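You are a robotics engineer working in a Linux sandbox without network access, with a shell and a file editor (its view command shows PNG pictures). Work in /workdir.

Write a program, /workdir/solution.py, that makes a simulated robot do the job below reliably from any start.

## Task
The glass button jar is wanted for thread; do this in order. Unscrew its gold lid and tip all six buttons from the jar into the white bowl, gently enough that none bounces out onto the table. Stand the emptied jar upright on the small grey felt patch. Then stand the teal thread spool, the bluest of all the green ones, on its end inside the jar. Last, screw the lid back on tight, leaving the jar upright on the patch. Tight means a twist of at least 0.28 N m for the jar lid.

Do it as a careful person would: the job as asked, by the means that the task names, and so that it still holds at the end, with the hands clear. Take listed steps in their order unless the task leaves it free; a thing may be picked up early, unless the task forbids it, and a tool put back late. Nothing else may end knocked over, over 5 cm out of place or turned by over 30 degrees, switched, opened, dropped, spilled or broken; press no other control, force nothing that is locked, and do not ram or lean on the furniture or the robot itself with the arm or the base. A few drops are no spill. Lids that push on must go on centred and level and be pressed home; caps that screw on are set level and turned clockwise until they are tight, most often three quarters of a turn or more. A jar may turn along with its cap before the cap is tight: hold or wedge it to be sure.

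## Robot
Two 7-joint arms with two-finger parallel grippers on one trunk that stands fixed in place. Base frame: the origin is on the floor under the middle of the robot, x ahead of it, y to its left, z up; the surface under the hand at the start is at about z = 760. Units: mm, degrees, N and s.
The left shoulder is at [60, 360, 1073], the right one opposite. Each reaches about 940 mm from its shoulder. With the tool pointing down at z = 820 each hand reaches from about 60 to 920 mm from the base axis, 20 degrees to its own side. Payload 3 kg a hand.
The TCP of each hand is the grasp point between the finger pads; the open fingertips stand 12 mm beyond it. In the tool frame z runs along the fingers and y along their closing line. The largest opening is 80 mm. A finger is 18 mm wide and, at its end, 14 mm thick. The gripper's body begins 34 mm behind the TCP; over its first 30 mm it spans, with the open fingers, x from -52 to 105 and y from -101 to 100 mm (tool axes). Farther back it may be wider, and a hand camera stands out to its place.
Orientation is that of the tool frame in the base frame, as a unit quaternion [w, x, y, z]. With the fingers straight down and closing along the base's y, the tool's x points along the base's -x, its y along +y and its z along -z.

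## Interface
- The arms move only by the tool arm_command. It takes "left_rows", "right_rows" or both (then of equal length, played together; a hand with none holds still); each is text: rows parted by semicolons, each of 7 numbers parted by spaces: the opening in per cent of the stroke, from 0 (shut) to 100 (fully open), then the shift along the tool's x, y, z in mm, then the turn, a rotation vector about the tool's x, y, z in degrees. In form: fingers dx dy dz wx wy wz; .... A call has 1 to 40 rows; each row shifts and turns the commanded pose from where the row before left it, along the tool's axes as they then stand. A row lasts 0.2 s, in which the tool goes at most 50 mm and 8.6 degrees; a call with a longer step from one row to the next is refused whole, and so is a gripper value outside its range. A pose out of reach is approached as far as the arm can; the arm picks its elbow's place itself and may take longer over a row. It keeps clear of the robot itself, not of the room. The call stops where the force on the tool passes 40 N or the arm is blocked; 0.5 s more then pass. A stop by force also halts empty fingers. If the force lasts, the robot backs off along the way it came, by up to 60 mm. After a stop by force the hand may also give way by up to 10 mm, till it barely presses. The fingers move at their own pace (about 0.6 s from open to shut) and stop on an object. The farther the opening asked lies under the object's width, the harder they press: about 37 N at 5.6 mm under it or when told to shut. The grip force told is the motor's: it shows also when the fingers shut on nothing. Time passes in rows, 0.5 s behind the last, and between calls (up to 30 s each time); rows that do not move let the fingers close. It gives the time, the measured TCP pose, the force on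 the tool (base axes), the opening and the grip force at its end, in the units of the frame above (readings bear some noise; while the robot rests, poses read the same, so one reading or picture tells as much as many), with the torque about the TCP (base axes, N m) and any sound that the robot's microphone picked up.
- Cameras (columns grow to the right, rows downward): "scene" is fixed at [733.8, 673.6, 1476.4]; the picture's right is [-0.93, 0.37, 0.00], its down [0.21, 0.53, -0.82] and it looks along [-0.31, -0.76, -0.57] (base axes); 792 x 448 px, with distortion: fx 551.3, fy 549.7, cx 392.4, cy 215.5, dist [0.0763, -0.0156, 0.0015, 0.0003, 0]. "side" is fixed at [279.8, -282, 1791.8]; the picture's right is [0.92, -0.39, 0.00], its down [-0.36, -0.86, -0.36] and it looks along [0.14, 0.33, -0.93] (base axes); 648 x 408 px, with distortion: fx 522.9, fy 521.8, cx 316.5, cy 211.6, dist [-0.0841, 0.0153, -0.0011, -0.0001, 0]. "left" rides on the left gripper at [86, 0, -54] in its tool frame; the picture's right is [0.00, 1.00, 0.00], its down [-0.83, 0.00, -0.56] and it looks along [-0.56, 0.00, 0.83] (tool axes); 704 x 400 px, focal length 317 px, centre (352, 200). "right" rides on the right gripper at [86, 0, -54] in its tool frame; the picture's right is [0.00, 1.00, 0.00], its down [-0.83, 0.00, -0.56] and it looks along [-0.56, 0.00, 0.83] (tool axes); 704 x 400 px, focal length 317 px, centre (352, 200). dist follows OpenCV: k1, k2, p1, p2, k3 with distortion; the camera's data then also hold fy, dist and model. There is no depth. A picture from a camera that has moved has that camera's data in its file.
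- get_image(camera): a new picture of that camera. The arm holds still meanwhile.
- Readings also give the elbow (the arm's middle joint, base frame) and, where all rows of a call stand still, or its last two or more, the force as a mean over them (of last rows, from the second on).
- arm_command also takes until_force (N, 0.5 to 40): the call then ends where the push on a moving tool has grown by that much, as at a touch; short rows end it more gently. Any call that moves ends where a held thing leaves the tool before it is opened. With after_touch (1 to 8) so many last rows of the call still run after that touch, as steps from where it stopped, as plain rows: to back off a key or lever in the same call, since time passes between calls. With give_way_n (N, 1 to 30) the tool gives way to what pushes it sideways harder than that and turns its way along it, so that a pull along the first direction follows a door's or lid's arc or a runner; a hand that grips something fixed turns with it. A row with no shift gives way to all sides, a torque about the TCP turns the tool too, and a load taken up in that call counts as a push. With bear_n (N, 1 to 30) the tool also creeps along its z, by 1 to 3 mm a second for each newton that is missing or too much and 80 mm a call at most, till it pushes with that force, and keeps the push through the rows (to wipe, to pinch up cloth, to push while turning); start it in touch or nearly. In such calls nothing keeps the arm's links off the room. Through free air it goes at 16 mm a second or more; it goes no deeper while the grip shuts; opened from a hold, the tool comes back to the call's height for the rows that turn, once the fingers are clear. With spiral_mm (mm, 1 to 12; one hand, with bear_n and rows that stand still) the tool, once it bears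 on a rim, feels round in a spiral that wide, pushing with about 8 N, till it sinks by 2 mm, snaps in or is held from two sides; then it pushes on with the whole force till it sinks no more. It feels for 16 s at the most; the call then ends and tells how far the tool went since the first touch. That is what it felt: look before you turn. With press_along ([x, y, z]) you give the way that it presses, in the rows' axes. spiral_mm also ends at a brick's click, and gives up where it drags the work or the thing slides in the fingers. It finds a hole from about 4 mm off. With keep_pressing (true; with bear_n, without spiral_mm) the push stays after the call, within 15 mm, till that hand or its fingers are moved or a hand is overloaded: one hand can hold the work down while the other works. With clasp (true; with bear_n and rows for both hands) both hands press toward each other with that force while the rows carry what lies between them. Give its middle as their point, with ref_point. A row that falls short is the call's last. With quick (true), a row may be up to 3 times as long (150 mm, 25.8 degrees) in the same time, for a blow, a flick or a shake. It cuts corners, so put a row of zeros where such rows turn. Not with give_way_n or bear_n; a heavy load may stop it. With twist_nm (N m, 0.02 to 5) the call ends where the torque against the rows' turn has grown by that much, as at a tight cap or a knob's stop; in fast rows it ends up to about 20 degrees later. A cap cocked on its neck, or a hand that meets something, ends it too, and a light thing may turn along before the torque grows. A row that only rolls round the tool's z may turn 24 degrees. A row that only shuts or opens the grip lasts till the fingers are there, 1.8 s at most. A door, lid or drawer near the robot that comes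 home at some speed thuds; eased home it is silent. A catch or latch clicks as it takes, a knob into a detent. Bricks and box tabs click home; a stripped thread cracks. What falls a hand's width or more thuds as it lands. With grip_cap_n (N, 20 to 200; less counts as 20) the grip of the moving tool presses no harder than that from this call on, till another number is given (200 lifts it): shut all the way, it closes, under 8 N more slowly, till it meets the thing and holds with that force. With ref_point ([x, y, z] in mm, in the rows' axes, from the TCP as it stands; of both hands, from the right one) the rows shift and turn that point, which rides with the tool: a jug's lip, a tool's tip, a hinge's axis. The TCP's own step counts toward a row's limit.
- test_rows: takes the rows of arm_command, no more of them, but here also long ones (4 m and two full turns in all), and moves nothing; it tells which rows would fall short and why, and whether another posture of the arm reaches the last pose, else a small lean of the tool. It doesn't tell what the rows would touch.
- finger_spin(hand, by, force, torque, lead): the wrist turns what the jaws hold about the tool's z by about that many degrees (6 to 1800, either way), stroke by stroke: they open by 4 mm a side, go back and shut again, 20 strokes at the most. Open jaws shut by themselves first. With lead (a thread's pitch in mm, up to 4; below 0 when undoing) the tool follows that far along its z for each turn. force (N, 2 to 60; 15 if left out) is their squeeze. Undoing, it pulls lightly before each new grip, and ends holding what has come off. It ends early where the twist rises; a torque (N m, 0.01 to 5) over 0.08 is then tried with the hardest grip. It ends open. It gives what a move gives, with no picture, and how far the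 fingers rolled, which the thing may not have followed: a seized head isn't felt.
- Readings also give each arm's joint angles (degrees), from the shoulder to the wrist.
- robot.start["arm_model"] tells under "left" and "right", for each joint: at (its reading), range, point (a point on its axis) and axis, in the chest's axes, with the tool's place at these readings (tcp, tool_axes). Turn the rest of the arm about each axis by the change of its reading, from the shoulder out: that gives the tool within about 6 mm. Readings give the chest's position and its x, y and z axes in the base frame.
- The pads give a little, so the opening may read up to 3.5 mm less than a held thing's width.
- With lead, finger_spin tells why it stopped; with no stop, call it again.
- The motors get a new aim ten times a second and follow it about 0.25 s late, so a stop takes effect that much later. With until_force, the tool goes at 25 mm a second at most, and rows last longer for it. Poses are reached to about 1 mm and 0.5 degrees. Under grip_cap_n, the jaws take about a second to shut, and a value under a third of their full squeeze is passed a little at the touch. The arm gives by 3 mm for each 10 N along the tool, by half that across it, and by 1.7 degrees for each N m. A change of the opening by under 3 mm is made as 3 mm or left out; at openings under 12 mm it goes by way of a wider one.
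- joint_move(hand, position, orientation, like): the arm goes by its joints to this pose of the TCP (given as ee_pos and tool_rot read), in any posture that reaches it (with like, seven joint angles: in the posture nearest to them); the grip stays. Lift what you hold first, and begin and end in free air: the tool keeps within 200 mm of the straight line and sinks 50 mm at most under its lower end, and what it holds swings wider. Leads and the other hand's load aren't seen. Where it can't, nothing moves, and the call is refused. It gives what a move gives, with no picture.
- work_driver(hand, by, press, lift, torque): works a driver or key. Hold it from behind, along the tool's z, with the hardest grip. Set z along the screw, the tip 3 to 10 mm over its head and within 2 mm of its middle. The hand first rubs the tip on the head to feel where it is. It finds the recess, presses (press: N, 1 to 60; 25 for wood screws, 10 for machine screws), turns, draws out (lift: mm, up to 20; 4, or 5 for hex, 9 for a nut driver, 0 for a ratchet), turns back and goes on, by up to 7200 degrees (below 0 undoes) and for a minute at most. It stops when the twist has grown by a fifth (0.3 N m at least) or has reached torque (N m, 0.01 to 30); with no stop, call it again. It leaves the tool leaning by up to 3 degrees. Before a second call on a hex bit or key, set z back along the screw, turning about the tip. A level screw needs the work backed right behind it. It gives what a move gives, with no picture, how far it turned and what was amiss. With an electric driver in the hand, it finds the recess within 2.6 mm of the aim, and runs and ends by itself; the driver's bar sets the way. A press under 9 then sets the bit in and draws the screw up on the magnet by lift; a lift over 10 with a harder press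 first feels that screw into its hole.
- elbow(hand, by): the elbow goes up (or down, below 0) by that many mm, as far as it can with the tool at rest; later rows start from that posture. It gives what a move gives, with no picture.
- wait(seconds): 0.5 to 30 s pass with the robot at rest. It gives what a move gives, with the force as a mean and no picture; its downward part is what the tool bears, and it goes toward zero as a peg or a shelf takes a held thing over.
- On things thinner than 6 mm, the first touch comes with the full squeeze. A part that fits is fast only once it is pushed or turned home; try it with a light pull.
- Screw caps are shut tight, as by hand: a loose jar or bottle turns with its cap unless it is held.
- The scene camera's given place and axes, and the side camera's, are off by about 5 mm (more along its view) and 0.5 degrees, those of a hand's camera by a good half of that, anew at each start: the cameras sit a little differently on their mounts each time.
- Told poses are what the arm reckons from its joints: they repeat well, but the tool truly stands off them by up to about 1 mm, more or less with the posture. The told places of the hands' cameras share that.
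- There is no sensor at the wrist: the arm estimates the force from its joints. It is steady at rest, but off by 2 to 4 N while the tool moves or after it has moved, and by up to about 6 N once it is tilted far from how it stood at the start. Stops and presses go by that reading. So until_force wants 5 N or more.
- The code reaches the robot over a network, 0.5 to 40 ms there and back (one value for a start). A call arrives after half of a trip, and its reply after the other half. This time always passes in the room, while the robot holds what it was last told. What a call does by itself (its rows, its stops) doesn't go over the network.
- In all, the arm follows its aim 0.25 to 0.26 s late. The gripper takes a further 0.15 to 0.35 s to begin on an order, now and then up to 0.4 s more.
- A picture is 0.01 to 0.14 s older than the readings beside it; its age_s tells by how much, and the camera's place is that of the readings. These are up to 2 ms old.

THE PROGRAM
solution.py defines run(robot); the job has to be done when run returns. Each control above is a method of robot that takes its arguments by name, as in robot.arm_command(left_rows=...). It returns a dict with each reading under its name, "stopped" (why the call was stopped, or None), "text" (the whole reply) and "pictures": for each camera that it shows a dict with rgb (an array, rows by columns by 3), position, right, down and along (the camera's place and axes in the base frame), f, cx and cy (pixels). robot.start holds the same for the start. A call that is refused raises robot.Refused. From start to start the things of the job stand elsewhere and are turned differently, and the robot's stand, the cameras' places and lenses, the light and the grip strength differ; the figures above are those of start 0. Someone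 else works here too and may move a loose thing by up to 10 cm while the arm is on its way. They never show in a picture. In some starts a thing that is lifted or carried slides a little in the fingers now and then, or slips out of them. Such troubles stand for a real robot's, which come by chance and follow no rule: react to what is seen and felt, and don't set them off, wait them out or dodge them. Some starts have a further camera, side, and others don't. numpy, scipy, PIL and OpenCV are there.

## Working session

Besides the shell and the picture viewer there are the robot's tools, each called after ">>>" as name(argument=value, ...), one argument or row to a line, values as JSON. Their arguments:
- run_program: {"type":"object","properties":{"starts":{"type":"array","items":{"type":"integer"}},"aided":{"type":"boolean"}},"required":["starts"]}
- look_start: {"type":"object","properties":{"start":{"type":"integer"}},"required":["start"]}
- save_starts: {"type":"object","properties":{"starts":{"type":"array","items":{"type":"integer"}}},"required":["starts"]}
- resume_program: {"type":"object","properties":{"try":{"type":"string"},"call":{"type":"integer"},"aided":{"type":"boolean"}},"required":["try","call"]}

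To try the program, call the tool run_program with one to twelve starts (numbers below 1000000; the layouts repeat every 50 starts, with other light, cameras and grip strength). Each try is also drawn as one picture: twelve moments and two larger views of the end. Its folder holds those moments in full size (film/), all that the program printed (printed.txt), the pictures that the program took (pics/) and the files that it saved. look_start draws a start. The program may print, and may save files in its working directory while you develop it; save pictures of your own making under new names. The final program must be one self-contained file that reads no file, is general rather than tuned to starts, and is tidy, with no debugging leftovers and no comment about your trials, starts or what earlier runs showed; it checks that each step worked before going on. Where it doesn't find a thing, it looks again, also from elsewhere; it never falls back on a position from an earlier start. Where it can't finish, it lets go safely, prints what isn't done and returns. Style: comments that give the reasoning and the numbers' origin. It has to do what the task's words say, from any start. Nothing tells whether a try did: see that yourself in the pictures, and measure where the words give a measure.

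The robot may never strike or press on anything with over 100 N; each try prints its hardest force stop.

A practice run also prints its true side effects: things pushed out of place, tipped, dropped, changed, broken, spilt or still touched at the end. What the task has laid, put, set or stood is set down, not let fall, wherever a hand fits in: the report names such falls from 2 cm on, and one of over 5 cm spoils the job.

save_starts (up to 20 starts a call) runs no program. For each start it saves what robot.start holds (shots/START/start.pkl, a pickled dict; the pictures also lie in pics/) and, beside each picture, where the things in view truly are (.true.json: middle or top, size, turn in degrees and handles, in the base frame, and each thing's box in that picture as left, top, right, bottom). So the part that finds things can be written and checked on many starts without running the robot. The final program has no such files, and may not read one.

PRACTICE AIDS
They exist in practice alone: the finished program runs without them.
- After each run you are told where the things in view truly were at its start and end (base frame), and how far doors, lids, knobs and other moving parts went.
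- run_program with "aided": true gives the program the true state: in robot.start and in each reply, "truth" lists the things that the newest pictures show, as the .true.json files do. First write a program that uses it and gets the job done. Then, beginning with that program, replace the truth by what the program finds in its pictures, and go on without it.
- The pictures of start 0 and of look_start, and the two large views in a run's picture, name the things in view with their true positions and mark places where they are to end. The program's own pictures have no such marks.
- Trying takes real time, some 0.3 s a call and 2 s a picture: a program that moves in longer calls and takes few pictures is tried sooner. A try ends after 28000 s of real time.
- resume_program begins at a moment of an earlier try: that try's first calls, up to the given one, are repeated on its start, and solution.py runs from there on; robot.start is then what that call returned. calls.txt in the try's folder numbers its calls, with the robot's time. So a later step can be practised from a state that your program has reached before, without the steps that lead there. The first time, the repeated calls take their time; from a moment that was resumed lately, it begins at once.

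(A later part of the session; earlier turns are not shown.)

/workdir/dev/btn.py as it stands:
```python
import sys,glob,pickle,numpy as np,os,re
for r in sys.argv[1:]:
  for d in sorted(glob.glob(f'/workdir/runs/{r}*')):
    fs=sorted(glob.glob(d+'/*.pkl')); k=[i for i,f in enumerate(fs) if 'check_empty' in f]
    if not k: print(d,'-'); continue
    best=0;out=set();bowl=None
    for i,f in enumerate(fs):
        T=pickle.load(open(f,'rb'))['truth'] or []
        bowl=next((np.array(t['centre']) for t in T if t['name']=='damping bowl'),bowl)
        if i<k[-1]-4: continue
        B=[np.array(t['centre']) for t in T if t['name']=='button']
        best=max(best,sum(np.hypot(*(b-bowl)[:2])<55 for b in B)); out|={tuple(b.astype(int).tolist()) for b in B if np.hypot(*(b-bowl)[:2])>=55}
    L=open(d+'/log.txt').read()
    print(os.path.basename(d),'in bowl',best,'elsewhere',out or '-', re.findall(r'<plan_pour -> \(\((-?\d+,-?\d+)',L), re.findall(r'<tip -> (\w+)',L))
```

>>> run_program(
  starts=[126,127,128,130,131,132,133,135,136,139],
  aided=true,
)

```text
start 126: the program ran to its end; ended at 463 s after 323 calls; force stops 0; side effects: none; picture: runs/061_start126/film.png
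truly, at the start (base frame, mm): button jar middle [531.0, 84.0, 809.0], turned 157.0 degrees; damping bowl middle [418.0, -197.0, 786.0], turned -122.0 degrees; button middle [518.0, 89.0, 766.0], turned 157.0 degrees; button middle [533.0, 70.0, 766.0], turned -163.0 degrees; button middle [542.0, 92.0, 766.0], turned -123.0 degrees; button middle [520.0, 76.0, 769.0], turned -83.0 degrees; button middle [544.0, 79.0, 769.0], turned -43.0 degrees; button middle [529.0, 98.0, 769.0], turned -3.0 degrees; felt patch middle [403.0, 350.0, 761.0], turned 170.0 degrees; thread spool middle [808.0, 139.0, 778.0], turned 31.0 degrees; snap press lever middle [812.0, -210.0, 1070.0], turned to -0.0 degrees (shut 0.0, open 32.0); press ram middle [872.0, -210.0, 922.0], slid to -0.0 (shut 0.0, open 39.0); jar lid middle [531.0, 84.0, 854.0], turned 157.0 degrees; sticky tape roll middle [742.0, -283.0, 805.0], turned -8.0 degrees; moss green thread spool middle [618.0, 278.0, 775.0], turned 34.0 degrees; lint roller middle [669.0, 396.0, 785.0], turned 1.0 degrees
truly, at the end (base frame, mm): button jar middle [404.0, 351.0, 812.0], turned 175.0 degrees; damping bowl middle [418.0, -197.0, 786.0], turned -122.0 degrees; button middle [405.0, -192.0, 772.0], turned -66.0 degrees; button middle [411.0, -215.0, 772.0], turned 150.0 degrees; button middle [398.0, -202.0, 775.0], turned -125.0 degrees; button middle [415.0, -215.0, 769.0], turned -171.0 degrees; button middle [412.0, -180.0, 769.0], turned -43.0 degrees; button middle [435.0, -222.0, 774.0], turned 137.0 degrees; felt patch middle [404.0, 351.0, 761.0], turned 171.0 degrees; thread spool middle [403.0, 350.0, 795.0], turned 174.0 degrees; jar lid middle [404.0, 351.0, 857.0], turned 40.0 degrees
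truly, parts that move: snap press lever turns from 0 (shut) to 32 (open) degrees: -0 at the start, -0 to -0 on the way, -0 at the end; press ram slides from 0 (shut) to 39 (open) mm: -0 at the start, -0 to -0 on the way, -0 at the end; handwheel turns from 0 (shut) to 360 (open) degrees: -0 at the start, -0 to -0 on the way, -0 at the end; stitch length dial turns from -60 (shut) to 60 (open) degrees: -20 at the start, -20 to -20 on the way, -20 at the end; bobbin winder shaft turns from 0 (shut) to 360 (open) degrees: 0 at the start, 0 to 0 on the way, 0 at the end; stitch pattern dial turns from -60 (shut) to 60 (open) degrees: -60 at the start, -60 to -60 on the way, -60 at the end
The lid is tightened to about 0.60 N m.
Done.

start 127: the program ran to its end; ended at 545 s after 377 calls; force stops 1, the hardest at 40 N; side effects: none; picture: runs/061_start127/film.png
truly, at the start (base frame, mm): button jar middle [489.0, 27.0, 809.0], turned -142.0 degrees; damping bowl middle [340.0, -347.0, 786.0], turned 149.0 degrees; button middle [478.0, 18.0, 766.0], turned -142.0 degrees; button middle [502.0, 22.0, 766.0], turned -102.0 degrees; button middle [491.0, 13.0, 769.0], turned -22.0 degrees; button middle [500.0, 35.0, 769.0], turned 18.0 degrees; button middle [476.0, 32.0, 769.0], turned 58.0 degrees; felt patch middle [326.0, 133.0, 761.0], turned 19.0 degrees; thread spool middle [758.0, 89.0, 778.0], turned 31.0 degrees; snap press lever middle [762.0, -260.0, 1070.0], turned to -0.0 degrees (shut 0.0, open 32.0); press ram middle [822.0, -260.0, 922.0], slid to -0.0 (shut 0.0, open 39.0); handwheel middle [705.0, 531.0, 975.0], turned to -0.0 degrees (shut 0.0, open 360.0); bobbin winder shaft middle [695.0, 590.0, 1039.0], turned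 to 0.0 degrees (shut 0.0, open 360.0); stitch length dial middle [644.0, 601.0, 978.0], turned to -20.0 degrees (shut -60.0, open 60.0); lint roller middle [619.0, 346.0, 785.0], turned 1.0 degrees; bobbin winder lever middle [687.0, 642.0, 1043.0], slid to 0.0 (shut 0.0, open 20.0)
truly, at the end (base frame, mm): button jar middle [324.0, 135.0, 812.0], turned 160.0 degrees; damping bowl middle [340.0, -347.0, 786.0], turned 149.0 degrees; button middle [322.0, -353.0, 769.0], turned -174.0 degrees; button middle [341.0, -344.0, 772.0], turned 107.0 degrees; button middle [335.0, -360.0, 775.0], turned -116.0 degrees; button middle [354.0, -347.0, 769.0], turned -139.0 degrees; button middle [330.0, -333.0, 772.0], turned -146.0 degrees; button middle [349.0, -369.0, 772.0], turned -104.0 degrees; felt patch middle [326.0, 134.0, 761.0], turned 19.0 degrees; thread spool middle [324.0, 135.0, 795.0], turned 154.0 degrees; stitch length dial middle [644.0, 601.0, 978.0], turned to -20.0 degrees (shut -60.0, open 60.0); bobbin winder shaft middle [695.0, 590.0, 1039.0], turned to 0.0 degrees (shut 0.0, open 360.0); bobbin winder lever middle [687.0, 642.0, 1043.0], slid to 0.0 (shut 0.0, open 20.0); stitch pattern dial middle [644.0, 601.0, 895.0], turned to -60.0 degrees (shut -60.0, open 60.0); handwheel middle [705.0, 531.0, 975.0], turned to -0.0 degrees (shut 0.0, open 360.0)
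truly, parts that move: snap press lever turns from 0 (shut) to 32 (open) degrees: -0 at the start, -0 to -0 on the way, -0 at the end; press ram slides from 0 (shut) to 39 (open) mm: -0 at the start, -0 to -0 on the way, -0 at the end; handwheel turns from 0 (shut) to 360 (open) degrees: -0 at the start, -0 to -0 on the way, -0 at the end; bobbin winder shaft turns from 0 (shut) to 360 (open) degrees: 0 at the start, 0 to 0 on the way, 0 at the end; stitch length dial turns from -60 (shut) to 60 (open) degrees: -20 at the start, -20 to -20 on the way, -20 at the end; bobbin winder lever slides from 0 (shut) to 20 (open) mm: 0 at the start, 0 to 0 on the way, 0 at the end; stitch pattern dial turns from -60 (shut) to 60 (open) degrees: -60 at the start, -60 to -60 on the way, -60 at the end
While tipping the buttons into the bowl: the jar slipped
The lid is tightened to about 0.80 N m.
Done.

start 128: the program ran to its end; ended at 439 s after 306 calls; force stops 0; side effects: none; picture: runs/061_start128/film.png
truly, at the start (base frame, mm): button jar middle [559.0, -152.0, 809.0], turned 107.0 degrees; damping bowl middle [392.0, -94.0, 786.0], turned -55.0 degrees; button middle [555.0, -139.0, 766.0], turned 107.0 degrees; button middle [550.0, -162.0, 766.0], turned 147.0 degrees; button middle [546.0, -149.0, 769.0], turned -133.0 degrees; button middle [563.0, -165.0, 769.0], turned -93.0 degrees; button middle [568.0, -142.0, 769.0], turned -53.0 degrees; felt patch middle [454.0, 141.0, 761.0], turned -156.0 degrees; thread spool middle [758.0, 89.0, 778.0], turned 31.0 degrees; jar lid middle [559.0, -152.0, 854.0], turned 107.0 degrees; snap press lever middle [762.0, -260.0, 1070.0], turned to -0.0 degrees (shut 0.0, open 32.0); moss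 green thread spool middle [568.0, 228.0, 775.0], turned 34.0 degrees; forest green thread spool middle [596.0, 245.0, 775.0], turned 33.0 degrees; forest green thread spool middle [601.0, 144.0, 775.0], turned 33.0 degrees; forest green thread spool middle [628.0, 158.0, 775.0], turned 33.0 degrees; taped forest green thread spool middle [654.0, 176.0, 776.0], turned 33.0 degrees
truly, at the end (base frame, mm): button jar middle [454.0, 143.0, 812.0], turned 26.0 degrees; damping bowl middle [392.0, -94.0, 786.0], turned -55.0 degrees; button middle [386.0, -76.0, 773.0], turned 143.0 degrees; button middle [393.0, -96.0, 773.0], turned -49.0 degrees; button middle [398.0, -81.0, 772.0], turned 100.0 degrees; button middle [415.0, -95.0, 774.0], turned 146.0 degrees; button middle [405.0, -108.0, 769.0], turned 9.0 degrees; button middle [399.0, -114.0, 773.0], turned -49.0 degrees; felt patch middle [454.0, 141.0, 761.0], turned -156.0 degrees; thread spool middle [455.0, 142.0, 795.0], turned 172.0 degrees; stitch length dial middle [644.0, 601.0, 978.0], turned to -20.0 degrees (shut -60.0, open 60.0); bobbin winder shaft middle [695.0, 590.0, 1039.0], turned to 0.0 degrees (shut 0.0, open 360.0); bobbin winder lever middle [687.0, 642.0, 1043.0], slid to 0.0 (shut 0.0, open 20.0); stitch pattern dial middle [644.0, 601.0, 895.0], turned to -60.0 degrees (shut -60.0, open 60.0); handwheel middle [705.0, 531.0, 975.0], turned to -0.0 degrees (shut 0.0, open 360.0)
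truly, parts that move: snap press lever turns from 0 (shut) to 32 (open) degrees: -0 at the start, -0 to -0 on the way, -0 at the end; press ram slides from 0 (shut) to 39 (open) mm: -0 at the start, -0 to -0 on the way, -0 at the end; stitch length dial turns from -60 (shut) to 60 (open) degrees: -20 at the start, -20 to -20 on the way, -20 at the end; handwheel turns from 0 (shut) to 360 (open) degrees: -0 at the start, -0 to -0 on the way, -0 at the end; bobbin winder shaft turns from 0 (shut) to 360 (open) degrees: 0 at the start, 0 to 0 on the way, 0 at the end; bobbin winder lever slides from 0 (shut) to 20 (open) mm: 0 at the start, 0 to 0 on the way, 0 at the end; stitch pattern dial turns from -60 (shut) to 60 (open) degrees: -60 at the start, -60 to -60 on the way, -60 at the end; lint roller drum turns from 0 (shut) to 360 (open) degrees: 0 at the start, 0 to 0 on the way, 0 at the end
The lid is tightened to about 0.71 N m.
Done.

start 130: the program ran to its end; ended at 468 s after 320 calls; force stops 0; side effects: none; picture: runs/061_start130/film.png
truly, at the start (base frame, mm): button jar middle [374.0, 83.0, 809.0], turned 156.0 degrees; damping bowl middle [429.0, -270.0, 786.0], turned -29.0 degrees; button middle [375.0, 69.0, 766.0], turned -164.0 degrees; button middle [363.0, 75.0, 769.0], turned -84.0 degrees; button middle [387.0, 77.0, 769.0], turned -44.0 degrees; button middle [373.0, 97.0, 769.0], turned -4.0 degrees; felt patch middle [454.0, 281.0, 761.0], turned 53.0 degrees; thread spool middle [808.0, 89.0, 778.0], turned 31.0 degrees; snap press lever middle [812.0, -260.0, 1070.0], turned to -0.0 degrees (shut 0.0, open 32.0); jar lid middle [374.0, 83.0, 854.0], turned 156.0 degrees; press ram middle [872.0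, -260.0, 922.0], slid to -0.0 (shut 0.0, open 39.0); moss green thread spool middle [618.0, 228.0, 775.0], turned 34.0 degrees; forest green thread spool middle [646.0, 245.0, 775.0], turned 33.0 degrees; lint roller middle [669.0, 346.0, 785.0], turned 1.0 degrees; forest green thread spool middle [651.0, 144.0, 775.0], turned 33.0 degrees; forest green thread spool middle [678.0, 158.0, 775.0], turned 33.0 degrees
truly, at the end (base frame, mm): button jar middle [454.0, 282.0, 812.0], turned 141.0 degrees; damping bowl middle [429.0, -270.0, 786.0], turned -29.0 degrees; button middle [418.0, -262.0, 769.0], turned -28.0 degrees; button middle [422.0, -285.0, 772.0], turned -19.0 degrees; button middle [435.0, -267.0, 775.0], turned 74.0 degrees; button middle [446.0, -261.0, 769.0], turned -147.0 degrees; button middle [435.0, -288.0, 769.0], turned 179.0 degrees; button middle [441.0, -256.0, 772.0], turned -117.0 degrees; felt patch middle [456.0, 281.0, 761.0], turned 53.0 degrees; thread spool middle [453.0, 279.0, 795.0], turned -155.0 degrees; jar lid middle [454.0, 282.0, 857.0], turned -86.0 degrees; stitch length dial middle [694.0, 601.0, 978.0], turned to -20.0 degrees (shut -60.0, open 60.0)
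truly, parts that move: snap press lever turns from 0 (shut) to 32 (open) degrees: -0 at the start, -0 to -0 on the way, -0 at the end; press ram slides from 0 (shut) to 39 (open) mm: -0 at the start, -0 to -0 on the way, -0 at the end; handwheel turns from 0 (shut) to 360 (open) degrees: -0 at the start, -0 to -0 on the way, -0 at the end; stitch length dial turns from -60 (shut) to 60 (open) degrees: -20 at the start, -20 to -20 on the way, -20 at the end; bobbin winder shaft turns from 0 (shut) to 360 (open) degrees: 0 at the start, 0 to 0 on the way, 0 at the end; lint roller drum turns from 0 (shut) to 360 (open) degrees: 0 at the start, 0 to 0 on the way, 0 at the end; stitch pattern dial turns from -60 (shut) to 60 (open) degrees: -60 at the start, -60 to -60 on the way, -60 at the end; power switch slides from 0 (shut) to 22 (open) mm: 0 at the start, 0 to 0 on the way, 0 at the end
The lid is tightened to about 0.67 N m.
Done.

start 131: the program ran to its end; ended at 589 s after 417 calls; force stops 0; side effects: none; picture: runs/061_start131/film.png
truly, at the start (base frame, mm): button jar middle [304.0, 53.0, 809.0], turned 111.0 degrees; damping bowl middle [361.0, -239.0, 786.0], turned -34.0 degrees; felt patch middle [424.0, 489.0, 761.0], turned -153.0 degrees; thread spool middle [758.0, 189.0, 778.0], turned 31.0 degrees; snap press lever middle [762.0, -160.0, 1070.0], turned to -0.0 degrees (shut 0.0, open 32.0); press ram middle [822.0, -160.0, 922.0], slid to -0.0 (shut 0.0, open 39.0); sticky tape roll middle [692.0, -233.0, 805.0], turned -8.0 degrees; tailors chalk middle [552.0, -219.0, 763.0], turned -70.0 degrees; tape dispenser middle [670.0, -230.0, 787.0], turned -8.0 degrees; snap fastener middle [691.0, -93.0, 766.0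], turned -90.0 degrees; snap fastener middle [698.0, -51.0, 766.0], turned -90.0 degrees; snap tray middle [710.0, -75.0, 767.0], turned -94.0 degrees; snap fastener middle [720.0, -99.0, 766.0], turned -90.0 degrees; snap fastener middle [721.0, -69.0, 766.0], turned -90.0 degrees; jar lid middle [304.0, 53.0, 854.0], turned 111.0 degrees; sponge middle [665.0, -320.0, 776.0]
truly, at the end (base frame, mm): button jar middle [422.0, 489.0, 812.0], turned -164.0 degrees; damping bowl middle [361.0, -239.0, 786.0], turned -34.0 degrees; button middle [342.0, -237.0, 771.0], turned 138.0 degrees; button middle [342.0, -242.0, 774.0], turned -8.0 degrees; button middle [370.0, -237.0, 772.0], turned 60.0 degrees; button middle [370.0, -246.0, 769.0], turned -163.0 degrees; button middle [352.0, -224.0, 769.0], turned 150.0 degrees; button middle [358.0, -264.0, 773.0], turned 38.0 degrees; felt patch middle [424.0, 489.0, 761.0], turned -153.0 degrees; thread spool middle [422.0, 489.0, 795.0], turned -165.0 degrees; jar lid middle [422.0, 489.0, 857.0], turned 126.0 degrees; stitch length dial middle [644.0, 701.0, 978.0], turned to -20.0 degrees (shut -60.0, open 60.0)
truly, parts that move: snap press lever turns from 0 (shut) to 32 (open) degrees: -0 at the start, -0 to -0 on the way, -0 at the end; press ram slides from 0 (shut) to 39 (open) mm: -0 at the start, -0 to -0 on the way, -0 at the end; stitch length dial turns from -60 (shut) to 60 (open) degrees: -20 at the start, -20 to -20 on the way, -20 at the end; handwheel turns from 0 (shut) to 360 (open) degrees: -0 at the start, -0 to -0 on the way, -0 at the end; lint roller drum turns from 0 (shut) to 360 (open) degrees: 0 at the start, 0 to 0 on the way, 0 at the end; stitch pattern dial turns from -60 (shut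) to 60 (open) degrees: -60 at the start, -60 to -60 on the way, -60 at the end; power switch slides from 0 (shut) to 22 (open) mm: 0 at the start, 0 to 0 on the way, 0 at the end; bobbin winder shaft turns from 0 (shut) to 360 (open) degrees: 0 at the start, 0 to 0 on the way, 0 at the end
While screwing the lid on: the left arm cannot get there
The lid is tightened to about 0.75 N m.
Done.

start 132: the program ran to its end; ended at 528 s after 369 calls; force stops 0; side effects: none; picture: runs/061_start132/film.png
truly, at the start (base frame, mm): button jar middle [451.0, -160.0, 809.0], turned -165.0 degrees; damping bowl middle [323.0, -105.0, 786.0], turned -178.0 degrees; button middle [438.0, -164.0, 766.0], turned -165.0 degrees; button middle [461.0, -170.0, 766.0], turned -125.0 degrees; button middle [455.0, -147.0, 766.0], turned -85.0 degrees; button middle [447.0, -173.0, 769.0], turned -45.0 degrees; button middle [464.0, -157.0, 769.0], turned -5.0 degrees; button middle [441.0, -150.0, 769.0], turned 35.0 degrees; felt patch middle [278.0, 319.0, 761.0], turned 74.0 degrees; thread spool middle [758.0, 139.0, 778.0], turned 31.0 degrees; jar lid middle [451.0, -160.0, 854.0], turned -165.0 degrees; snap press lever middle [762.0, -210.0, 1070.0], turned to -0.0 degrees (shut 0.0, open 32.0); forest green thread spool middle [601.0, 194.0, 775.0], turned 33.0 degrees; moss green thread spool middle [568.0, 278.0, 775.0], turned 34.0 degrees; forest green thread spool middle [628.0, 208.0, 775.0], turned 33.0 degrees; forest green thread spool middle [596.0, 295.0, 775.0], turned 33.0 degrees
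truly, at the end (base frame, mm): button jar middle [278.0, 317.0, 812.0], turned -119.0 degrees; damping bowl middle [323.0, -105.0, 786.0], turned -178.0 degrees; button middle [308.0, -99.0, 775.0], turned -63.0 degrees; button middle [329.0, -122.0, 771.0], turned 10.0 degrees; button middle [339.0, -95.0, 769.0], turned -114.0 degrees; button middle [301.0, -118.0, 773.0], turned -134.0 degrees; button middle [321.0, -110.0, 769.0], turned 33.0 degrees; button middle [310.0, -95.0, 771.0], turned -2.0 degrees; felt patch middle [278.0, 319.0, 761.0], turned 74.0 degrees; thread spool middle [278.0, 317.0, 795.0], turned 178.0 degrees; jar lid middle [278.0, 317.0, 857.0], turned -163.0 degrees; stitch length dial middle [644.0, 651.0, 978.0], turned to -20.0 degrees (shut -60.0, open 60.0); bobbin winder shaft middle [695.0, 640.0, 1039.0], turned to 0.0 degrees (shut 0.0, open 360.0); bobbin winder lever middle [687.0, 692.0, 1043.0], slid to 0.0 (shut 0.0, open 20.0); handwheel middle [705.0, 581.0, 975.0], turned to -0.0 degrees (shut 0.0, open 360.0)
truly, parts that move: snap press lever turns from 0 (shut) to 32 (open) degrees: -0 at the start, -0 to -0 on the way, -0 at the end; handwheel turns from 0 (shut) to 360 (open) degrees: -0 at the start, -0 to -0 on the way, -0 at the end; bobbin winder shaft turns from 0 (shut) to 360 (open) degrees: 0 at the start, 0 to 0 on the way, 0 at the end; press ram slides from 0 (shut) to 39 (open) mm: -0 at the start, -0 to -0 on the way, -0 at the end; stitch length dial turns from -60 (shut) to 60 (open) degrees: -20 at the start, -20 to -20 on the way, -20 at the end; bobbin winder lever slides from 0 (shut) to 20 (open) mm: 0 at the start, 0 to 0 on the way, 0 at the end; lint roller drum turns from 0 (shut) to 360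 (open) degrees: 0 at the start, 0 to 0 on the way, 0 at the end; stitch pattern dial turns from -60 (shut) to 60 (open) degrees: -60 at the start, -60 to -60 on the way, -60 at the end
The lid is tightened to about 0.60 N m.
Done.

start 133: the program ran to its end; ended at 460 s after 334 calls; force stops 0; side effects: none; picture: runs/061_start133/film.png
truly, at the start (base frame, mm): button jar middle [417.0, 5.0, 809.0], turned -5.0 degrees; damping bowl middle [325.0, -238.0, 786.0], turned -80.0 degrees; button middle [425.0, 16.0, 769.0], turned 115.0 degrees; felt patch middle [308.0, 248.0, 761.0], turned 77.0 degrees; thread spool middle [708.0, 139.0, 778.0], turned 31.0 degrees; snap press lever middle [712.0, -210.0, 1070.0], turned to -0.0 degrees (shut 0.0, open 32.0); press ram middle [772.0, -210.0, 922.0], slid to -0.0 (shut 0.0, open 39.0); handwheel middle [655.0, 581.0, 975.0], turned to -0.0 degrees (shut 0.0, open 360.0); forest green thread spool middle [546.0, 295.0, 775.0], turned 33.0 degrees; moss green thread spool middle [518.0, 278.0, 775.0], turned 34.0 degrees; sticky tape roll middle [642.0, -283.0, 805.0], turned -8.0 degrees; forest green thread spool middle [578.0, 208.0, 775.0], turned 33.0 degrees; taped forest green thread spool middle [604.0, 226.0, 776.0], turned 33.0 degrees; lint roller middle [569.0, 396.0, 785.0], turned 1.0 degrees; forest green thread spool middle [551.0, 194.0, 775.0], turned 33.0 degrees; taped jade green thread spool middle [630.0, 242.0, 775.0], turned 33.0 degrees
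truly, at the end (base frame, mm): button jar middle [304.0, 250.0, 812.0], turned 161.0 degrees; damping bowl middle [325.0, -238.0, 786.0], turned -80.0 degrees; button middle [346.0, -241.0, 776.0], turned -137.0 degrees; button middle [338.0, -252.0, 773.0], turned -95.0 degrees; button middle [322.0, -237.0, 769.0], turned -63.0 degrees; button middle [301.0, -244.0, 772.0], turned 157.0 degrees; button middle [343.0, -234.0, 769.0], turned -95.0 degrees; button middle [330.0, -255.0, 771.0], turned 123.0 degrees; felt patch middle [311.0, 248.0, 761.0], turned 77.0 degrees; thread spool middle [304.0, 250.0, 795.0], turned 155.0 degrees; stitch length dial middle [594.0, 651.0, 978.0], turned to -20.0 degrees (shut -60.0, open 60.0); jar lid middle [304.0, 250.0, 857.0], turned -170.0 degrees; handwheel middle [655.0, 581.0, 975.0], turned to -0.0 degrees (shut 0.0, open 360.0); stitch pattern dial middle [594.0, 651.0, 895.0], turned to -60.0 degrees (shut -60.0, open 60.0); linen square middle [504.0, -573.0, 773.0], its own corners [[370.0, -452.0, 773.0], [378.0, -689.0, 774.0], [621.0, -686.0, 773.0], [614.0, -449.0, 774.0]], 100% lying open; pressing mat middle [500.0, -570.0, 766.0], turned -89.0 degrees
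truly, parts that move: snap press lever turns from 0 (shut) to 32 (open) degrees: -0 at the start, -0 to -0 on the way, -0 at the end; press ram slides from 0 (shut) to 39 (open) mm: -0 at the start, -0 to -0 on the way, -0 at the end; handwheel turns from 0 (shut) to 360 (open) degrees: -0 at the start, -0 to -0 on the way, -0 at the end; lint roller drum turns from 0 (shut) to 360 (open) degrees: 0 at the start, 0 to 0 on the way, 0 at the end; stitch length dial turns from -60 (shut) to 60 (open) degrees: -20 at the start, -20 to -20 on the way, -20 at the end; stitch pattern dial turns from -60 (shut) to 60 (open) degrees: -60 at the start, -60 to -60 on the way, -60 at the end; power switch slides from 0 (shut) to 22 (open) mm: 0 at the start, 0 to 0 on the way, 0 at the end
The lid is tightened to about 0.61 N m.
Done.

start 135: the program ran to its end; ended at 500 s after 351 calls; force stops 0; side effects: none; picture: runs/061_start135/film.png
truly, at the start (base frame, mm): button jar middle [385.0, -125.0, 809.0], turned -80.0 degrees; damping bowl middle [297.0, -338.0, 786.0], turned 65.0 degrees; button middle [387.0, -139.0, 766.0], turned -80.0 degrees; button middle [396.0, -116.0, 766.0], turned -40.0 degrees; button middle [372.0, -120.0, 766.0], turned 0.0 degrees; button middle [398.0, -130.0, 769.0], turned 40.0 degrees; button middle [383.0, -111.0, 769.0], turned 80.0 degrees; button middle [374.0, -134.0, 769.0], turned 120.0 degrees; felt patch middle [297.0, 117.0, 761.0], turned 96.0 degrees; thread spool middle [758.0, 89.0, 778.0], turned 31.0 degrees; forest green thread spool middle [628.0, 158.0, 775.0], turned 33.0 degrees; forest green thread spool middle [601.0, 144.0, 775.0], turned 33.0 degrees; taped forest green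 thread spool middle [654.0, 176.0, 776.0], turned 33.0 degrees; taped jade green thread spool middle [664.0, 106.0, 777.0], turned 34.0 degrees; taped bottle green thread spool middle [636.0, 86.0, 777.0], turned 34.0 degrees; taped jade green thread spool middle [680.0, 192.0, 775.0], turned 33.0 degrees
truly, at the end (base frame, mm): button jar middle [298.0, 116.0, 812.0], turned -41.0 degrees; damping bowl middle [297.0, -338.0, 786.0], turned 65.0 degrees; button middle [283.0, -351.0, 771.0], turned -123.0 degrees; button middle [316.0, -342.0, 773.0], turned -109.0 degrees; button middle [306.0, -344.0, 772.0], turned -1.0 degrees; button middle [288.0, -328.0, 769.0], turned -116.0 degrees; button middle [316.0, -320.0, 773.0], turned -146.0 degrees; button middle [298.0, -354.0, 769.0], turned 14.0 degrees; felt patch middle [298.0, 116.0, 761.0], turned 96.0 degrees; thread spool middle [298.0, 116.0, 795.0], turned -75.0 degrees
truly, parts that move: snap press lever turns from 0 (shut) to 32 (open) degrees: -0 at the start, -0 to -0 on the way, -0 at the end; handwheel turns from 0 (shut) to 360 (open) degrees: -0 at the start, -0 to -0 on the way, -0 at the end; bobbin winder shaft turns from 0 (shut) to 360 (open) degrees: 0 at the start, 0 to 0 on the way, 0 at the end; stitch length dial turns from -60 (shut) to 60 (open) degrees: -20 at the start, -20 to -20 on the way, -20 at the end; press ram slides from 0 (shut) to 39 (open) mm: -0 at the start, -0 to -0 on the way, -0 at the end; stitch pattern dial turns from -60 (shut) to 60 (open) degrees: -60 at the start, -60 to -60 on the way, -60 at the end; lint roller drum turns from 0 (shut) to 360 (open) degrees: 0 at the start, 0 to 0 on the way, 0 at the end; power switch slides from 0 (shut) to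 22 (open) mm: 0 at the start, 0 to 0 on the way, 0 at the end
While standing the spool in the jar: the left hand was stopped: stopped in row 6 (left hand): the held thing left the tool; the commanded pose is now the measured one
The lid is tightened to about 0.64 N m.
Done.

start 136: the program ran to its end; ended at 458 s after 318 calls; force stops 0; side effects: none; picture: runs/061_start136/film.png
truly, at the start (base frame, mm): button jar middle [290.0, 12.0, 809.0], turned 143.0 degrees; damping bowl middle [425.0, -96.0, 786.0], turned 16.0 degrees; button middle [288.0, -2.0, 766.0], turned -177.0 degrees; button middle [277.0, 7.0, 769.0], turned -97.0 degrees; button middle [292.0, 26.0, 769.0], turned -17.0 degrees; felt patch middle [357.0, 421.0, 761.0], turned 150.0 degrees; thread spool middle [758.0, 139.0, 778.0], turned 31.0 degrees; snap press lever middle [762.0, -210.0, 1070.0], turned to -0.0 degrees (shut 0.0, open 32.0); press ram middle [822.0, -210.0, 922.0], slid to -0.0 (shut 0.0, open 39.0); sticky tape roll middle [692.0, -283.0, 805.0], turned -8.0 degrees; moss green thread spool middle [568.0, 278.0, 775.0], turned 34.0 degrees; lint roller middle [619.0, 396.0, 785.0], turned 1.0 degrees; snap fastener middle [691.0, -143.0, 766.0], turned -90.0 degrees; forest green thread spool middle [596.0, 295.0, 775.0], turned 33.0 degrees; snap fastener middle [698.0, -101.0, 766.0], turned -90.0 degrees; snap tray middle [710.0, -125.0, 767.0], turned -94.0 degrees
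truly, at the end (base frame, mm): button jar middle [358.0, 422.0, 812.0], turned -155.0 degrees; damping bowl middle [425.0, -96.0, 786.0], turned 16.0 degrees; button middle [435.0, -94.0, 772.0], turned 172.0 degrees; button middle [428.0, -115.0, 772.0], turned 71.0 degrees; button middle [421.0, -78.0, 769.0], turned 175.0 degrees; button middle [409.0, -104.0, 771.0], turned -115.0 degrees; button middle [443.0, -101.0, 769.0], turned 59.0 degrees; felt patch middle [356.0, 422.0, 761.0], turned 150.0 degrees; thread spool middle [357.0, 423.0, 795.0], turned -169.0 degrees; jar lid middle [358.0, 422.0, 857.0], turned -69.0 degrees; stitch length dial middle [644.0, 651.0, 978.0], turned to -20.0 degrees (shut -60.0, open 60.0); bobbin winder shaft middle [695.0, 640.0, 1039.0], turned to 0.0 degrees (shut 0.0, open 360.0); bobbin winder lever middle [687.0, 692.0, 1043.0], slid to 0.0 (shut 0.0, open 20.0); handwheel middle [705.0, 581.0, 975.0], turned to -0.0 degrees (shut 0.0, open 360.0)
truly, parts that move: snap press lever turns from 0 (shut) to 32 (open) degrees: -0 at the start, -0 to -0 on the way, -0 at the end; press ram slides from 0 (shut) to 39 (open) mm: -0 at the start, -0 to -0 on the way, -0 at the end; handwheel turns from 0 (shut) to 360 (open) degrees: -0 at the start, -0 to -0 on the way, -0 at the end; bobbin winder shaft turns from 0 (shut) to 360 (open) degrees: 0 at the start, 0 to 0 on the way, 0 at the end; stitch length dial turns from -60 (shut) to 60 (open) degrees: -20 at the start, -20 to -20 on the way, -20 at the end; stitch pattern dial turns from -60 (shut) to 60 (open) degrees: -60 at the start, -60 to -60 on the way, -60 at the end; power switch slides from 0 (shut) to 22 (open) mm: 0 at the start, 0 to 0 on the way, 0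 at the end; lint roller drum turns from 0 (shut) to 360 (open) degrees: 0 at the start, 0 to 0 on the way, 0 at the end
The lid is tightened to about 0.72 N m.
Done.

start 139: the program ran to its end; ended at 540 s after 394 calls; force stops 0; side effects: none; picture: runs/061_start139/film.png
truly, at the start (base frame, mm): button jar middle [366.0, -73.0, 809.0], turned 158.0 degrees; damping bowl middle [419.0, -205.0, 786.0], turned 81.0 degrees; button middle [353.0, -68.0, 766.0], turned 158.0 degrees; button middle [368.0, -87.0, 766.0], turned -162.0 degrees; button middle [377.0, -65.0, 766.0], turned -122.0 degrees; button middle [355.0, -82.0, 769.0], turned -82.0 degrees; button middle [379.0, -78.0, 769.0], turned -42.0 degrees; button middle [364.0, -59.0, 769.0], turned -2.0 degrees; felt patch middle [465.0, 509.0, 761.0], turned -47.0 degrees; thread spool middle [808.0, 189.0, 778.0], turned 31.0 degrees; snap press lever middle [812.0, -160.0, 1070.0], turned to -0.0 degrees (shut 0.0, open 32.0); press ram middle [872.0, -160.0, 922.0], slid to -0.0 (shut 0.0, open 39.0); sticky tape roll middle [742.0, -233.0, 805.0], turned -8.0 degrees; tape dispenser middle [720.0, -230.0, 787.0], turned -8.0 degrees; moss green thread spool middle [618.0, 328.0, 775.0], turned 34.0 degrees; forest green thread spool middle [651.0, 244.0, 775.0], turned 33.0 degrees
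truly, at the end (base frame, mm): button jar middle [465.0, 509.0, 812.0], turned 156.0 degrees; damping bowl middle [419.0, -205.0, 786.0], turned 81.0 degrees; button middle [436.0, -211.0, 769.0], turned -50.0 degrees; button middle [395.0, -225.0, 774.0], turned 67.0 degrees; button middle [427.0, -192.0, 771.0], turned -136.0 degrees; button middle [414.0, -216.0, 769.0], turned -127.0 degrees; button middle [405.0, -199.0, 771.0], turned -72.0 degrees; button middle [434.0, -223.0, 774.0], turned -15.0 degrees; felt patch middle [465.0, 508.0, 761.0], turned -47.0 degrees; thread spool middle [466.0, 509.0, 795.0], turned -146.0 degrees; jar lid middle [465.0, 509.0, 857.0], turned -77.0 degrees
truly, parts that move: snap press lever turns from 0 (shut) to 32 (open) degrees: -0 at the start, -0 to -0 on the way, -0 at the end; press ram slides from 0 (shut) to 39 (open) mm: -0 at the start, -0 to -0 on the way, -0 at the end; stitch length dial turns from -60 (shut) to 60 (open) degrees: -20 at the start, -20 to -20 on the way, -20 at the end; stitch pattern dial turns from -60 (shut) to 60 (open) degrees: -60 at the start, -60 to -60 on the way, -60 at the end; lint roller drum turns from 0 (shut) to 360 (open) degrees: 0 at the start, 0 to 0 on the way, 0 at the end; power switch slides from 0 (shut) to 22 (open) mm: 0 at the start, 0 to 0 on the way, 0 at the end; handwheel turns from 0 (shut) to 360 (open) degrees: -0 at the start, -0 to -0 on the way, -0 at the end; bobbin winder shaft turns from 0 (shut) to 360 (open) degrees: 0 at the start, 0 to 0 on the way, 0 at the end
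While standing the spool in the jar: the left hand was stopped: stopped in row 5 (left hand): the held thing left the tool; the commanded pose is now the measured one
The lid is tightened to about 0.61 N m.
Done.
```

```bash
cd /workdir; python3 dev/btn.py 061 2>&1 | tail -12; ./st runs/061_start127 runs/061_start131 2>&1 | cut -c1-1500; grep -n -i "force\|While" runs/061_start127/log.txt | cut -c1-260 | head -20; grep -n "While" runs/061_start131/log.txt | cut -c1-200
```

```text
061_start126 in bowl 6 elsewhere - ['-60,-25'] ['True']
061_start127 in bowl 6 elsewhere - ['-60,-50', '-60,-50'] ['True']
061_start128 in bowl 6 elsewhere - ['-40,-25'] ['True']
061_start130 in bowl 6 elsewhere - ['-60,-25'] ['True']
061_start131 in bowl 6 elsewhere - ['-60,-25'] ['True']
061_start132 in bowl 6 elsewhere - ['-160,-75'] ['True']
061_start133 in bowl 6 elsewhere - ['-80,-25'] ['True']
061_start135 in bowl 6 elsewhere - ['-80,-50'] ['True']
061_start136 in bowl 6 elsewhere - ['-20,-25'] ['True']
061_start139 in bowl 6 elsewhere - ['-60,-25'] ['True']
216: 115  165.8       STOP arm_command stopped in row 12 (left hand): the force on the tool passed its limit at 40 N (the readings are from after the stop); the commanded pose is now the me F [0.4, 1.2, 0.5] [-1.4, -2.2, 1.4]
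421: 193  300.7         STOP arm_command stopped in row 14 (right hand): the force on the tool changed by as much as was asked; the commanded pose now lies on the row's line, as far along as  F [1.2, 1.6, -0.9] [0.9, -0.9, 0.6]
504: 228  345.0         STOP arm_command stopped in row 7 (left hand): the force on the tool changed by as much as was asked; the commanded pose now lies on the row's line, as far along as th F [-0.2, 1.9, 1.5] [-0.3, 0.8, 2.3]
537: 244  366.9         STOP arm_command stopped in row 13 (left hand): the force on the tool changed by as much as was asked; the commanded pose now lies on the row's line, as far along as t F [1.2, -0.7, 2.4] [0.4, 0.4, 1.5]
721: 329  463.2     STOP arm_command stopped in row 18 (left hand): the force on the tool changed by as much as was asked; the commanded pose now lies on the row's line, as far along as t F [0.4, 1.0, 0.4] [0.0, -2.1, 1.1]
```

```bash
cd /workdir && sed -n 196,275p runs/061_start127/log.txt | cut -c1-220
```

```text
 112  158.7       left.rank ([9],[8],[7]) -> ((1.65,0,arr),(3.30,1,arr),(5.09,2,arr))  
 112  158.7       left.rank ([9],[8],[7]) -> ((2.07,0,arr),(3.55,1,arr),(5.14,2,arr))  
 112  158.7       left.rank ([9],[8],[7]) -> ((2.97,0,arr),(4.06,1,arr),(5.54,2,arr))  
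 112  158.7       left.rank ([9],[8],[7]) -> ((1.27,0,arr),(3.29,1,arr),(5.67,2,arr))  
 112  158.7       left.rank ([9],[8],[7]) -> ((8.45,2,arr),(8.79,0,arr))  
 112  158.7       left.rank ([9],[8],[7]) -> ((9.71,2,arr))  
 112  158.7       left.rank ([9],[8],[7]) -> ((7.91,1,arr))  
 112  158.7       left.rank ([9],[8],[7]) -> ((7.88,0,arr))  
 112  158.7       left.rank ([9],[8],[7]) -> ((1.04,0,arr),(3.86,1,arr),(5.33,2,arr))  
 112  158.7       left.rank ([9],[8],[7]) -> ((9.02,2,arr))  
 112  158.7       left.rank ([9],[8],[7]) -> ((4.31,0,arr),(7.93,2,arr),(8.91,1,arr))  
 112  158.7       left.rank ([9],[8],[7]) -> ((6.59,1,arr))  
 112  158.7       left.rank ([9],[8],[7]) -> ((5.67,0,arr),(6.48,1,arr),(7.15,2,arr))  
 112  158.7     <holds -> [9]  
 112  158.7     left.rank [120] -> [105]  
 112  158.7   <lid_spots -> [20]  
 112  158.7   put_aside left [20]
 112  158.7     left.rank [240] -> [61]  
 113  162.1     left.try_travel [ 0.2  0.1  0.   2.7  1.   0.5 -2.4] T[430.1 245.6 819.9] z[ -8 -42 -91] -> True  
 113  162.1     set_down left T[430.1 245.6 774.9] z[ -8 -42 -91]
 115  165.8       STOP arm_command stopped in row 12 (left hand): the force on the tool passed its limit at 40 N (the readings are from after the stop); the commanded pose is now the me F [0.4, 1.2, 0.5] [-1.4, -2.2, 1.4
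 115  165.8       left.feel T[430.1 245.6 759.9] z[ -8 -42 -91] -> True T[430.2 245.5 774.9] z[ -7 -42 -91] 
 116  166.7       left.fingers 79.00 -> None opening 78.7 
 117  167.8 pour 
 117  167.8   rest left
 117  167.8     left.rank ((T[ 300.  500. 1150.] z[-40 -14 -91])) -> ((0.92,0,[[-0.6 -0.6  0.1  2.4 -0.   1.8 -0.2]]))  
 120  172.8     left.try_travel [-0.6 -0.6  0.1  2.4 -0.   1.8 -0.2] T[ 300.  500. 1150.] z[-40 -14 -91] -> True  
 120  172.8   lift_jar 
 121  174.0     see_jar_in_hand 
 122  174.0       shot 122_see_jar_in_hand_right.pkl
 122  174.0       fit_outline arr T[489.1  29.7 863.3] z[ -7  -2 100] [6] 4 True arr -> (T[487.9  30.9 864. ] z[ -3  -1 100],0.93)  
 122  174.0     <see_jar_in_hand -> .  
 122  174.0   plan_pour 
 122  174.0     right.rank [602] True [602] -> [54]  
 123  174.0   <plan_pour -> ((-60,-50),[4])  
 124  181.2   tip (-60,-50) True
 124  181.2     see_jar_in_hand 
 125  181.2       shot 125_see_jar_in_hand_right.pkl
 125  181.2       fit_outline arr T[ 274.9 -243.7  872.4] z[  0   0 100] [6] 4 True arr -> (T[ 272.9 -239.   879.1] z[ -2  -5 100],1.00)  
 125  181.2     <see_jar_in_hand -> .  
 125  181.2     find_bowl [ 337.9 -343.9  760. ] 15 -> (T[ 338.4 -340.4  760. ] z[  0   0 100],0.36)  
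 126  184.3     see_jar_in_hand 
 127  184.3       shot 127_see_jar_in_hand_right.pkl
 127  184.3       fit_outline arr T[ 301.5 -275.1  870.3] z[ 50 -65  58] [6] 4 True arr -> (T[ 301.8 -277.1  870.3] z[ 45 -72  53],0.98)  
 127  184.3     <see_jar_in_hand -> .  
 127  184.3     find_bowl [ 338.4 -340.4  760. ] 15 -> (T[ 341.9 -344.4  760. ] z[  0   0 100],0.58)  
 128  186.3     see_jar_in_hand 
 129  186.3       shot 129_see_jar_in_hand_right.pkl
 129  186.3       fit_outline arr T[ 325.2 -312.5  872.2] z[ 50 -87   0] [6] 4 True arr -> (T[ 323.8 -312.2  871.2] z[ 47 -88  -1],1.00)  
 129  186.3     <see_jar_in_hand -> .  
 129  186.3     find_bowl [ 341.9 -344.4  760. ] 15 -> (T[ 343.9 -343.9  760. ] z[  0   0 100],0.58)  
 133  209.8     see_jar_in_hand 
 134  209.8       shot 134_see_jar_in_hand_right.pkl
 134  209.8       fit_outline arr T[ 282.4 -240.4  886.3] z[14 38 91] [6] 4 True arr -> (T[ 283.1 -239.9  888.4] z[14 39 91],1.00)  
 134  209.8       !! see_jar_in_hand the jar slipped
 134  209.8     !! tip the jar slipped
 134  209.8   !! pour the jar slipped
 134  209.8 let_go 
 134  209.8   free_worker 
 134  209.8   free_holder 
 135  211.2     right.fingers 80 -> None opening 79.8 
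 135  211.2   rest left
 135  211.2   rest right
 135  211.2     right.rank ((T[ 300. -500. 1150.] z[-40  14 -91])) -> ((0.44,0,[[-0.3 -0.6 -0.2  2.4 -0.1  1.8 -0. ]]))  
 137  214.5     right.try_travel [-0.3 -0.6 -0.2  2.4 -0.1  1.8 -0. ] T[ 300. -500. 1150.] z[-40  14 -91] -> True  
 137  214.5 pour 
 137  214.5   see_bowl 
 137  214.5     left.rank [60] -> [27]  
 139  220.2     left.try_travel [ 1.1  0.5  0.1  1.5 -0.   1.1 -0.4] T[ 342.5 -284.8 1022.8] z[   0   -7 -100] -> True  
 140  220.2     shot 140_see_bowl_left.pkl
 140  220.2     find_bowl [ 343.9 -343.9  811. ] 110 -> (T[ 337.9 -345.4  760. ] z[  0   0 100],0.64)  
 140  220.2   <see_bowl -> None [ 337.9 -345.4  760. ] err [-2.1  1.6] 
 140  220.2   plan_hold ()
 140  220.2     rest right
 140  220.2     see_jar 
 140  220.2       left.rank [60] -> [58]  
 141  222.3       left.try_travel [ 0.7  0.5  0.   1.6 -0.2  1.4 -0.2] T[512.7 -19.1 944. ] z[-22  38 -90] -> True  
 142  222.3       shot 142_see_jar_left.pkl
 142  222.3       find_lid 861.00 [486.6  28.9 861. ] 110 arr [6] -> None  
 142  222.3       fit_outline arr T[627.6  87.4 760. ] z[  0   0 100] [6] 6 -> (T[627.6  87.4 760. ] z[  0   0 100],0.00)  
```

```bash
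cd /workdir && grep -n "cannot get there" runs/061_start131/log.txt | cut -c1-200; N=$(grep -n "cannot get there" runs/061_start131/log.txt | head -1 | cut -d: -f1); sed -n $((N-25)),$((N+25))p runs/061_start131/log.txt | cut -c1-240
```

```text
1056: 293  420.7     !! lid_hand_over the left arm cannot get there
1057: 293  420.7   !! close_jar the left arm cannot get there
 278  399.3     <holds -> [5]  
 278  399.3   <plan_hold -> [5]  
 278  399.3   rest right
 278  399.3   pick_lid 
 278  399.3     see_lid 
 278  399.3       left.rank [60] -> [45]  
 282  406.3       left.try_travel [ 0.4  0.1  0.   2.5 -0.3  1.  -0.3] T[410.3 217.9 878. ] z[-22  38 -90] -> True  
 283  406.3       shot 283_see_lid_left.pkl
 283  406.3       fit_outline arr T[385.3 262.9 775. ] z[  0   0 100] [6] 10 -> (T[385.4 264.8 773.5] z[  0   0 100],0.93)  
 283  406.3       find_lid 775.00 [385.3 264.9 775. ] 110 -> T[385.4 264.8 773.5] z[  0   0 100]  
 283  406.3     <see_lid -> None [385.4 264.8 775. ] err [0.4 1.8] 
 284  407.5     left.fingers 80 -> None opening 79.4 
 284  407.5     left.rank [12] -> [4]  
 288  414.5     left.try_travel [ 1.6  0.3 -0.8  2.6  2.3 -0.3 -1. ] T[384.7 264.3 855.8] z[ 37  21 -91] -> True  
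 289  414.5     shot 289_pick_lid_left.pkl
 289  414.5     fit_outline arr T[381.4 260.8 775. ] z[  0   0 100] [6] 10 -> (T[385.6 264.1 774. ] z[  0   0 100],1.00)  
 289  414.5     find_lid 775.00 [385.4 264.8 775. ] 40 -> T[385.6 264.1 774. ] z[  0   0 100]  
 290  415.5     descend left T[384.9 263.7 775.8] z[ 37  21 -91] 3
 291  417.4       left.feel T[384.9 263.7 775.8] z[ 37  21 -91] -> False T[384.6 263.  776.4] z[ 37  21 -91] 
 291  417.4     take left lid T[385.6 264.1 775. ] z[  0   0 100] arr 54.00
 292  419.2       left.fingers 0 -> None opening 53.0 
 293  420.7   lid_hand_over [5]
 293  420.7     left.rank ([9]) -> ((2.25,0,arr))  
 293  420.7     REFUSED joint_move it found no way there; nothing moved gap 296 (start 296 end 302) links 4 3
 293  420.7     left.try_travel [-0.2 -0.3  0.2  2.8  0.9  0.5 -1.7] T[462.3 350.1 941.8] z[ 27 -32 -91] -> False  
 293  420.7     !! lid_hand_over the left arm cannot get there
 293  420.7   !! close_jar the left arm cannot get there
 293  420.7 let_go 
 293  420.7   free_worker 
 293  420.7     on_neck 
 293  420.7     <on_neck -> False  
 294  422.2     put_aside left [8]
 294  422.2       left.rank [96] -> [66]  
 295  423.5       left.try_travel [ 1.6  0.5 -0.8  2.6  2.4 -0.1 -1. ] T[378.8 259.3 821.4] z[ 37  21 -91] -> True  
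 295  423.5       set_down left T[378.8 259.3 776.4] z[ 37  21 -91]
 297  427.5         STOP arm_command stopped in row 13 (left hand): the force on the tool changed by as much as was asked; the commanded pose now lies on the row's line, as far along as t F [0.3, -2.9, 0.3] [0.7, 3.6, 0.0]
 297  427.5         left.feel T[378.8 259.3 761.4] z[ 37  21 -91] -> True T[378.3 260.1 776.1] z[ 37  21 -90] 
 298  428.6         left.fingers 79.00 -> None opening 79.2 
 300  430.8   free_holder 
 300  430.8   rest left
 300  430.8     left.rank ((T[ 300.  500. 1150.] z[-40 -14 -91])) -> ((1.39,0,[[-0.3 -0.6 -0.2  2.4 -0.1  1.8 -0. ]]))  
 303  436.3     left.try_travel [-0.3 -0.6 -0.2  2.4 -0.1  1.8 -0. ] T[ 300.  500. 1150.] z[-40 -14 -91] -> True  
 303  436.3   rest right
 303  436.3 close_jar 
 303  436.3   rest right
 303  436.3   see_jar 
 303  436.3     left.rank [60] -> [58]  
 304  438.4     left.try_travel [ 0.2  0.1  0.   2.2 -0.2  1.2 -0.2] T[508.  296.2 944. ] z[-38  22 -90] -> True  
 305  438.4     shot 305_see_jar_left.pkl
 305  438.4     fit_outline arr T[402.9 282.4 861. ] z[  0   0 100] [6] 10 -> (T[395.4 280.5 861.5] z[  0   0 100],0.15)  
 305  438.4     find_lid 861.00 [462.9 324.4 861. ] 110 arr [6] -> None  
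```

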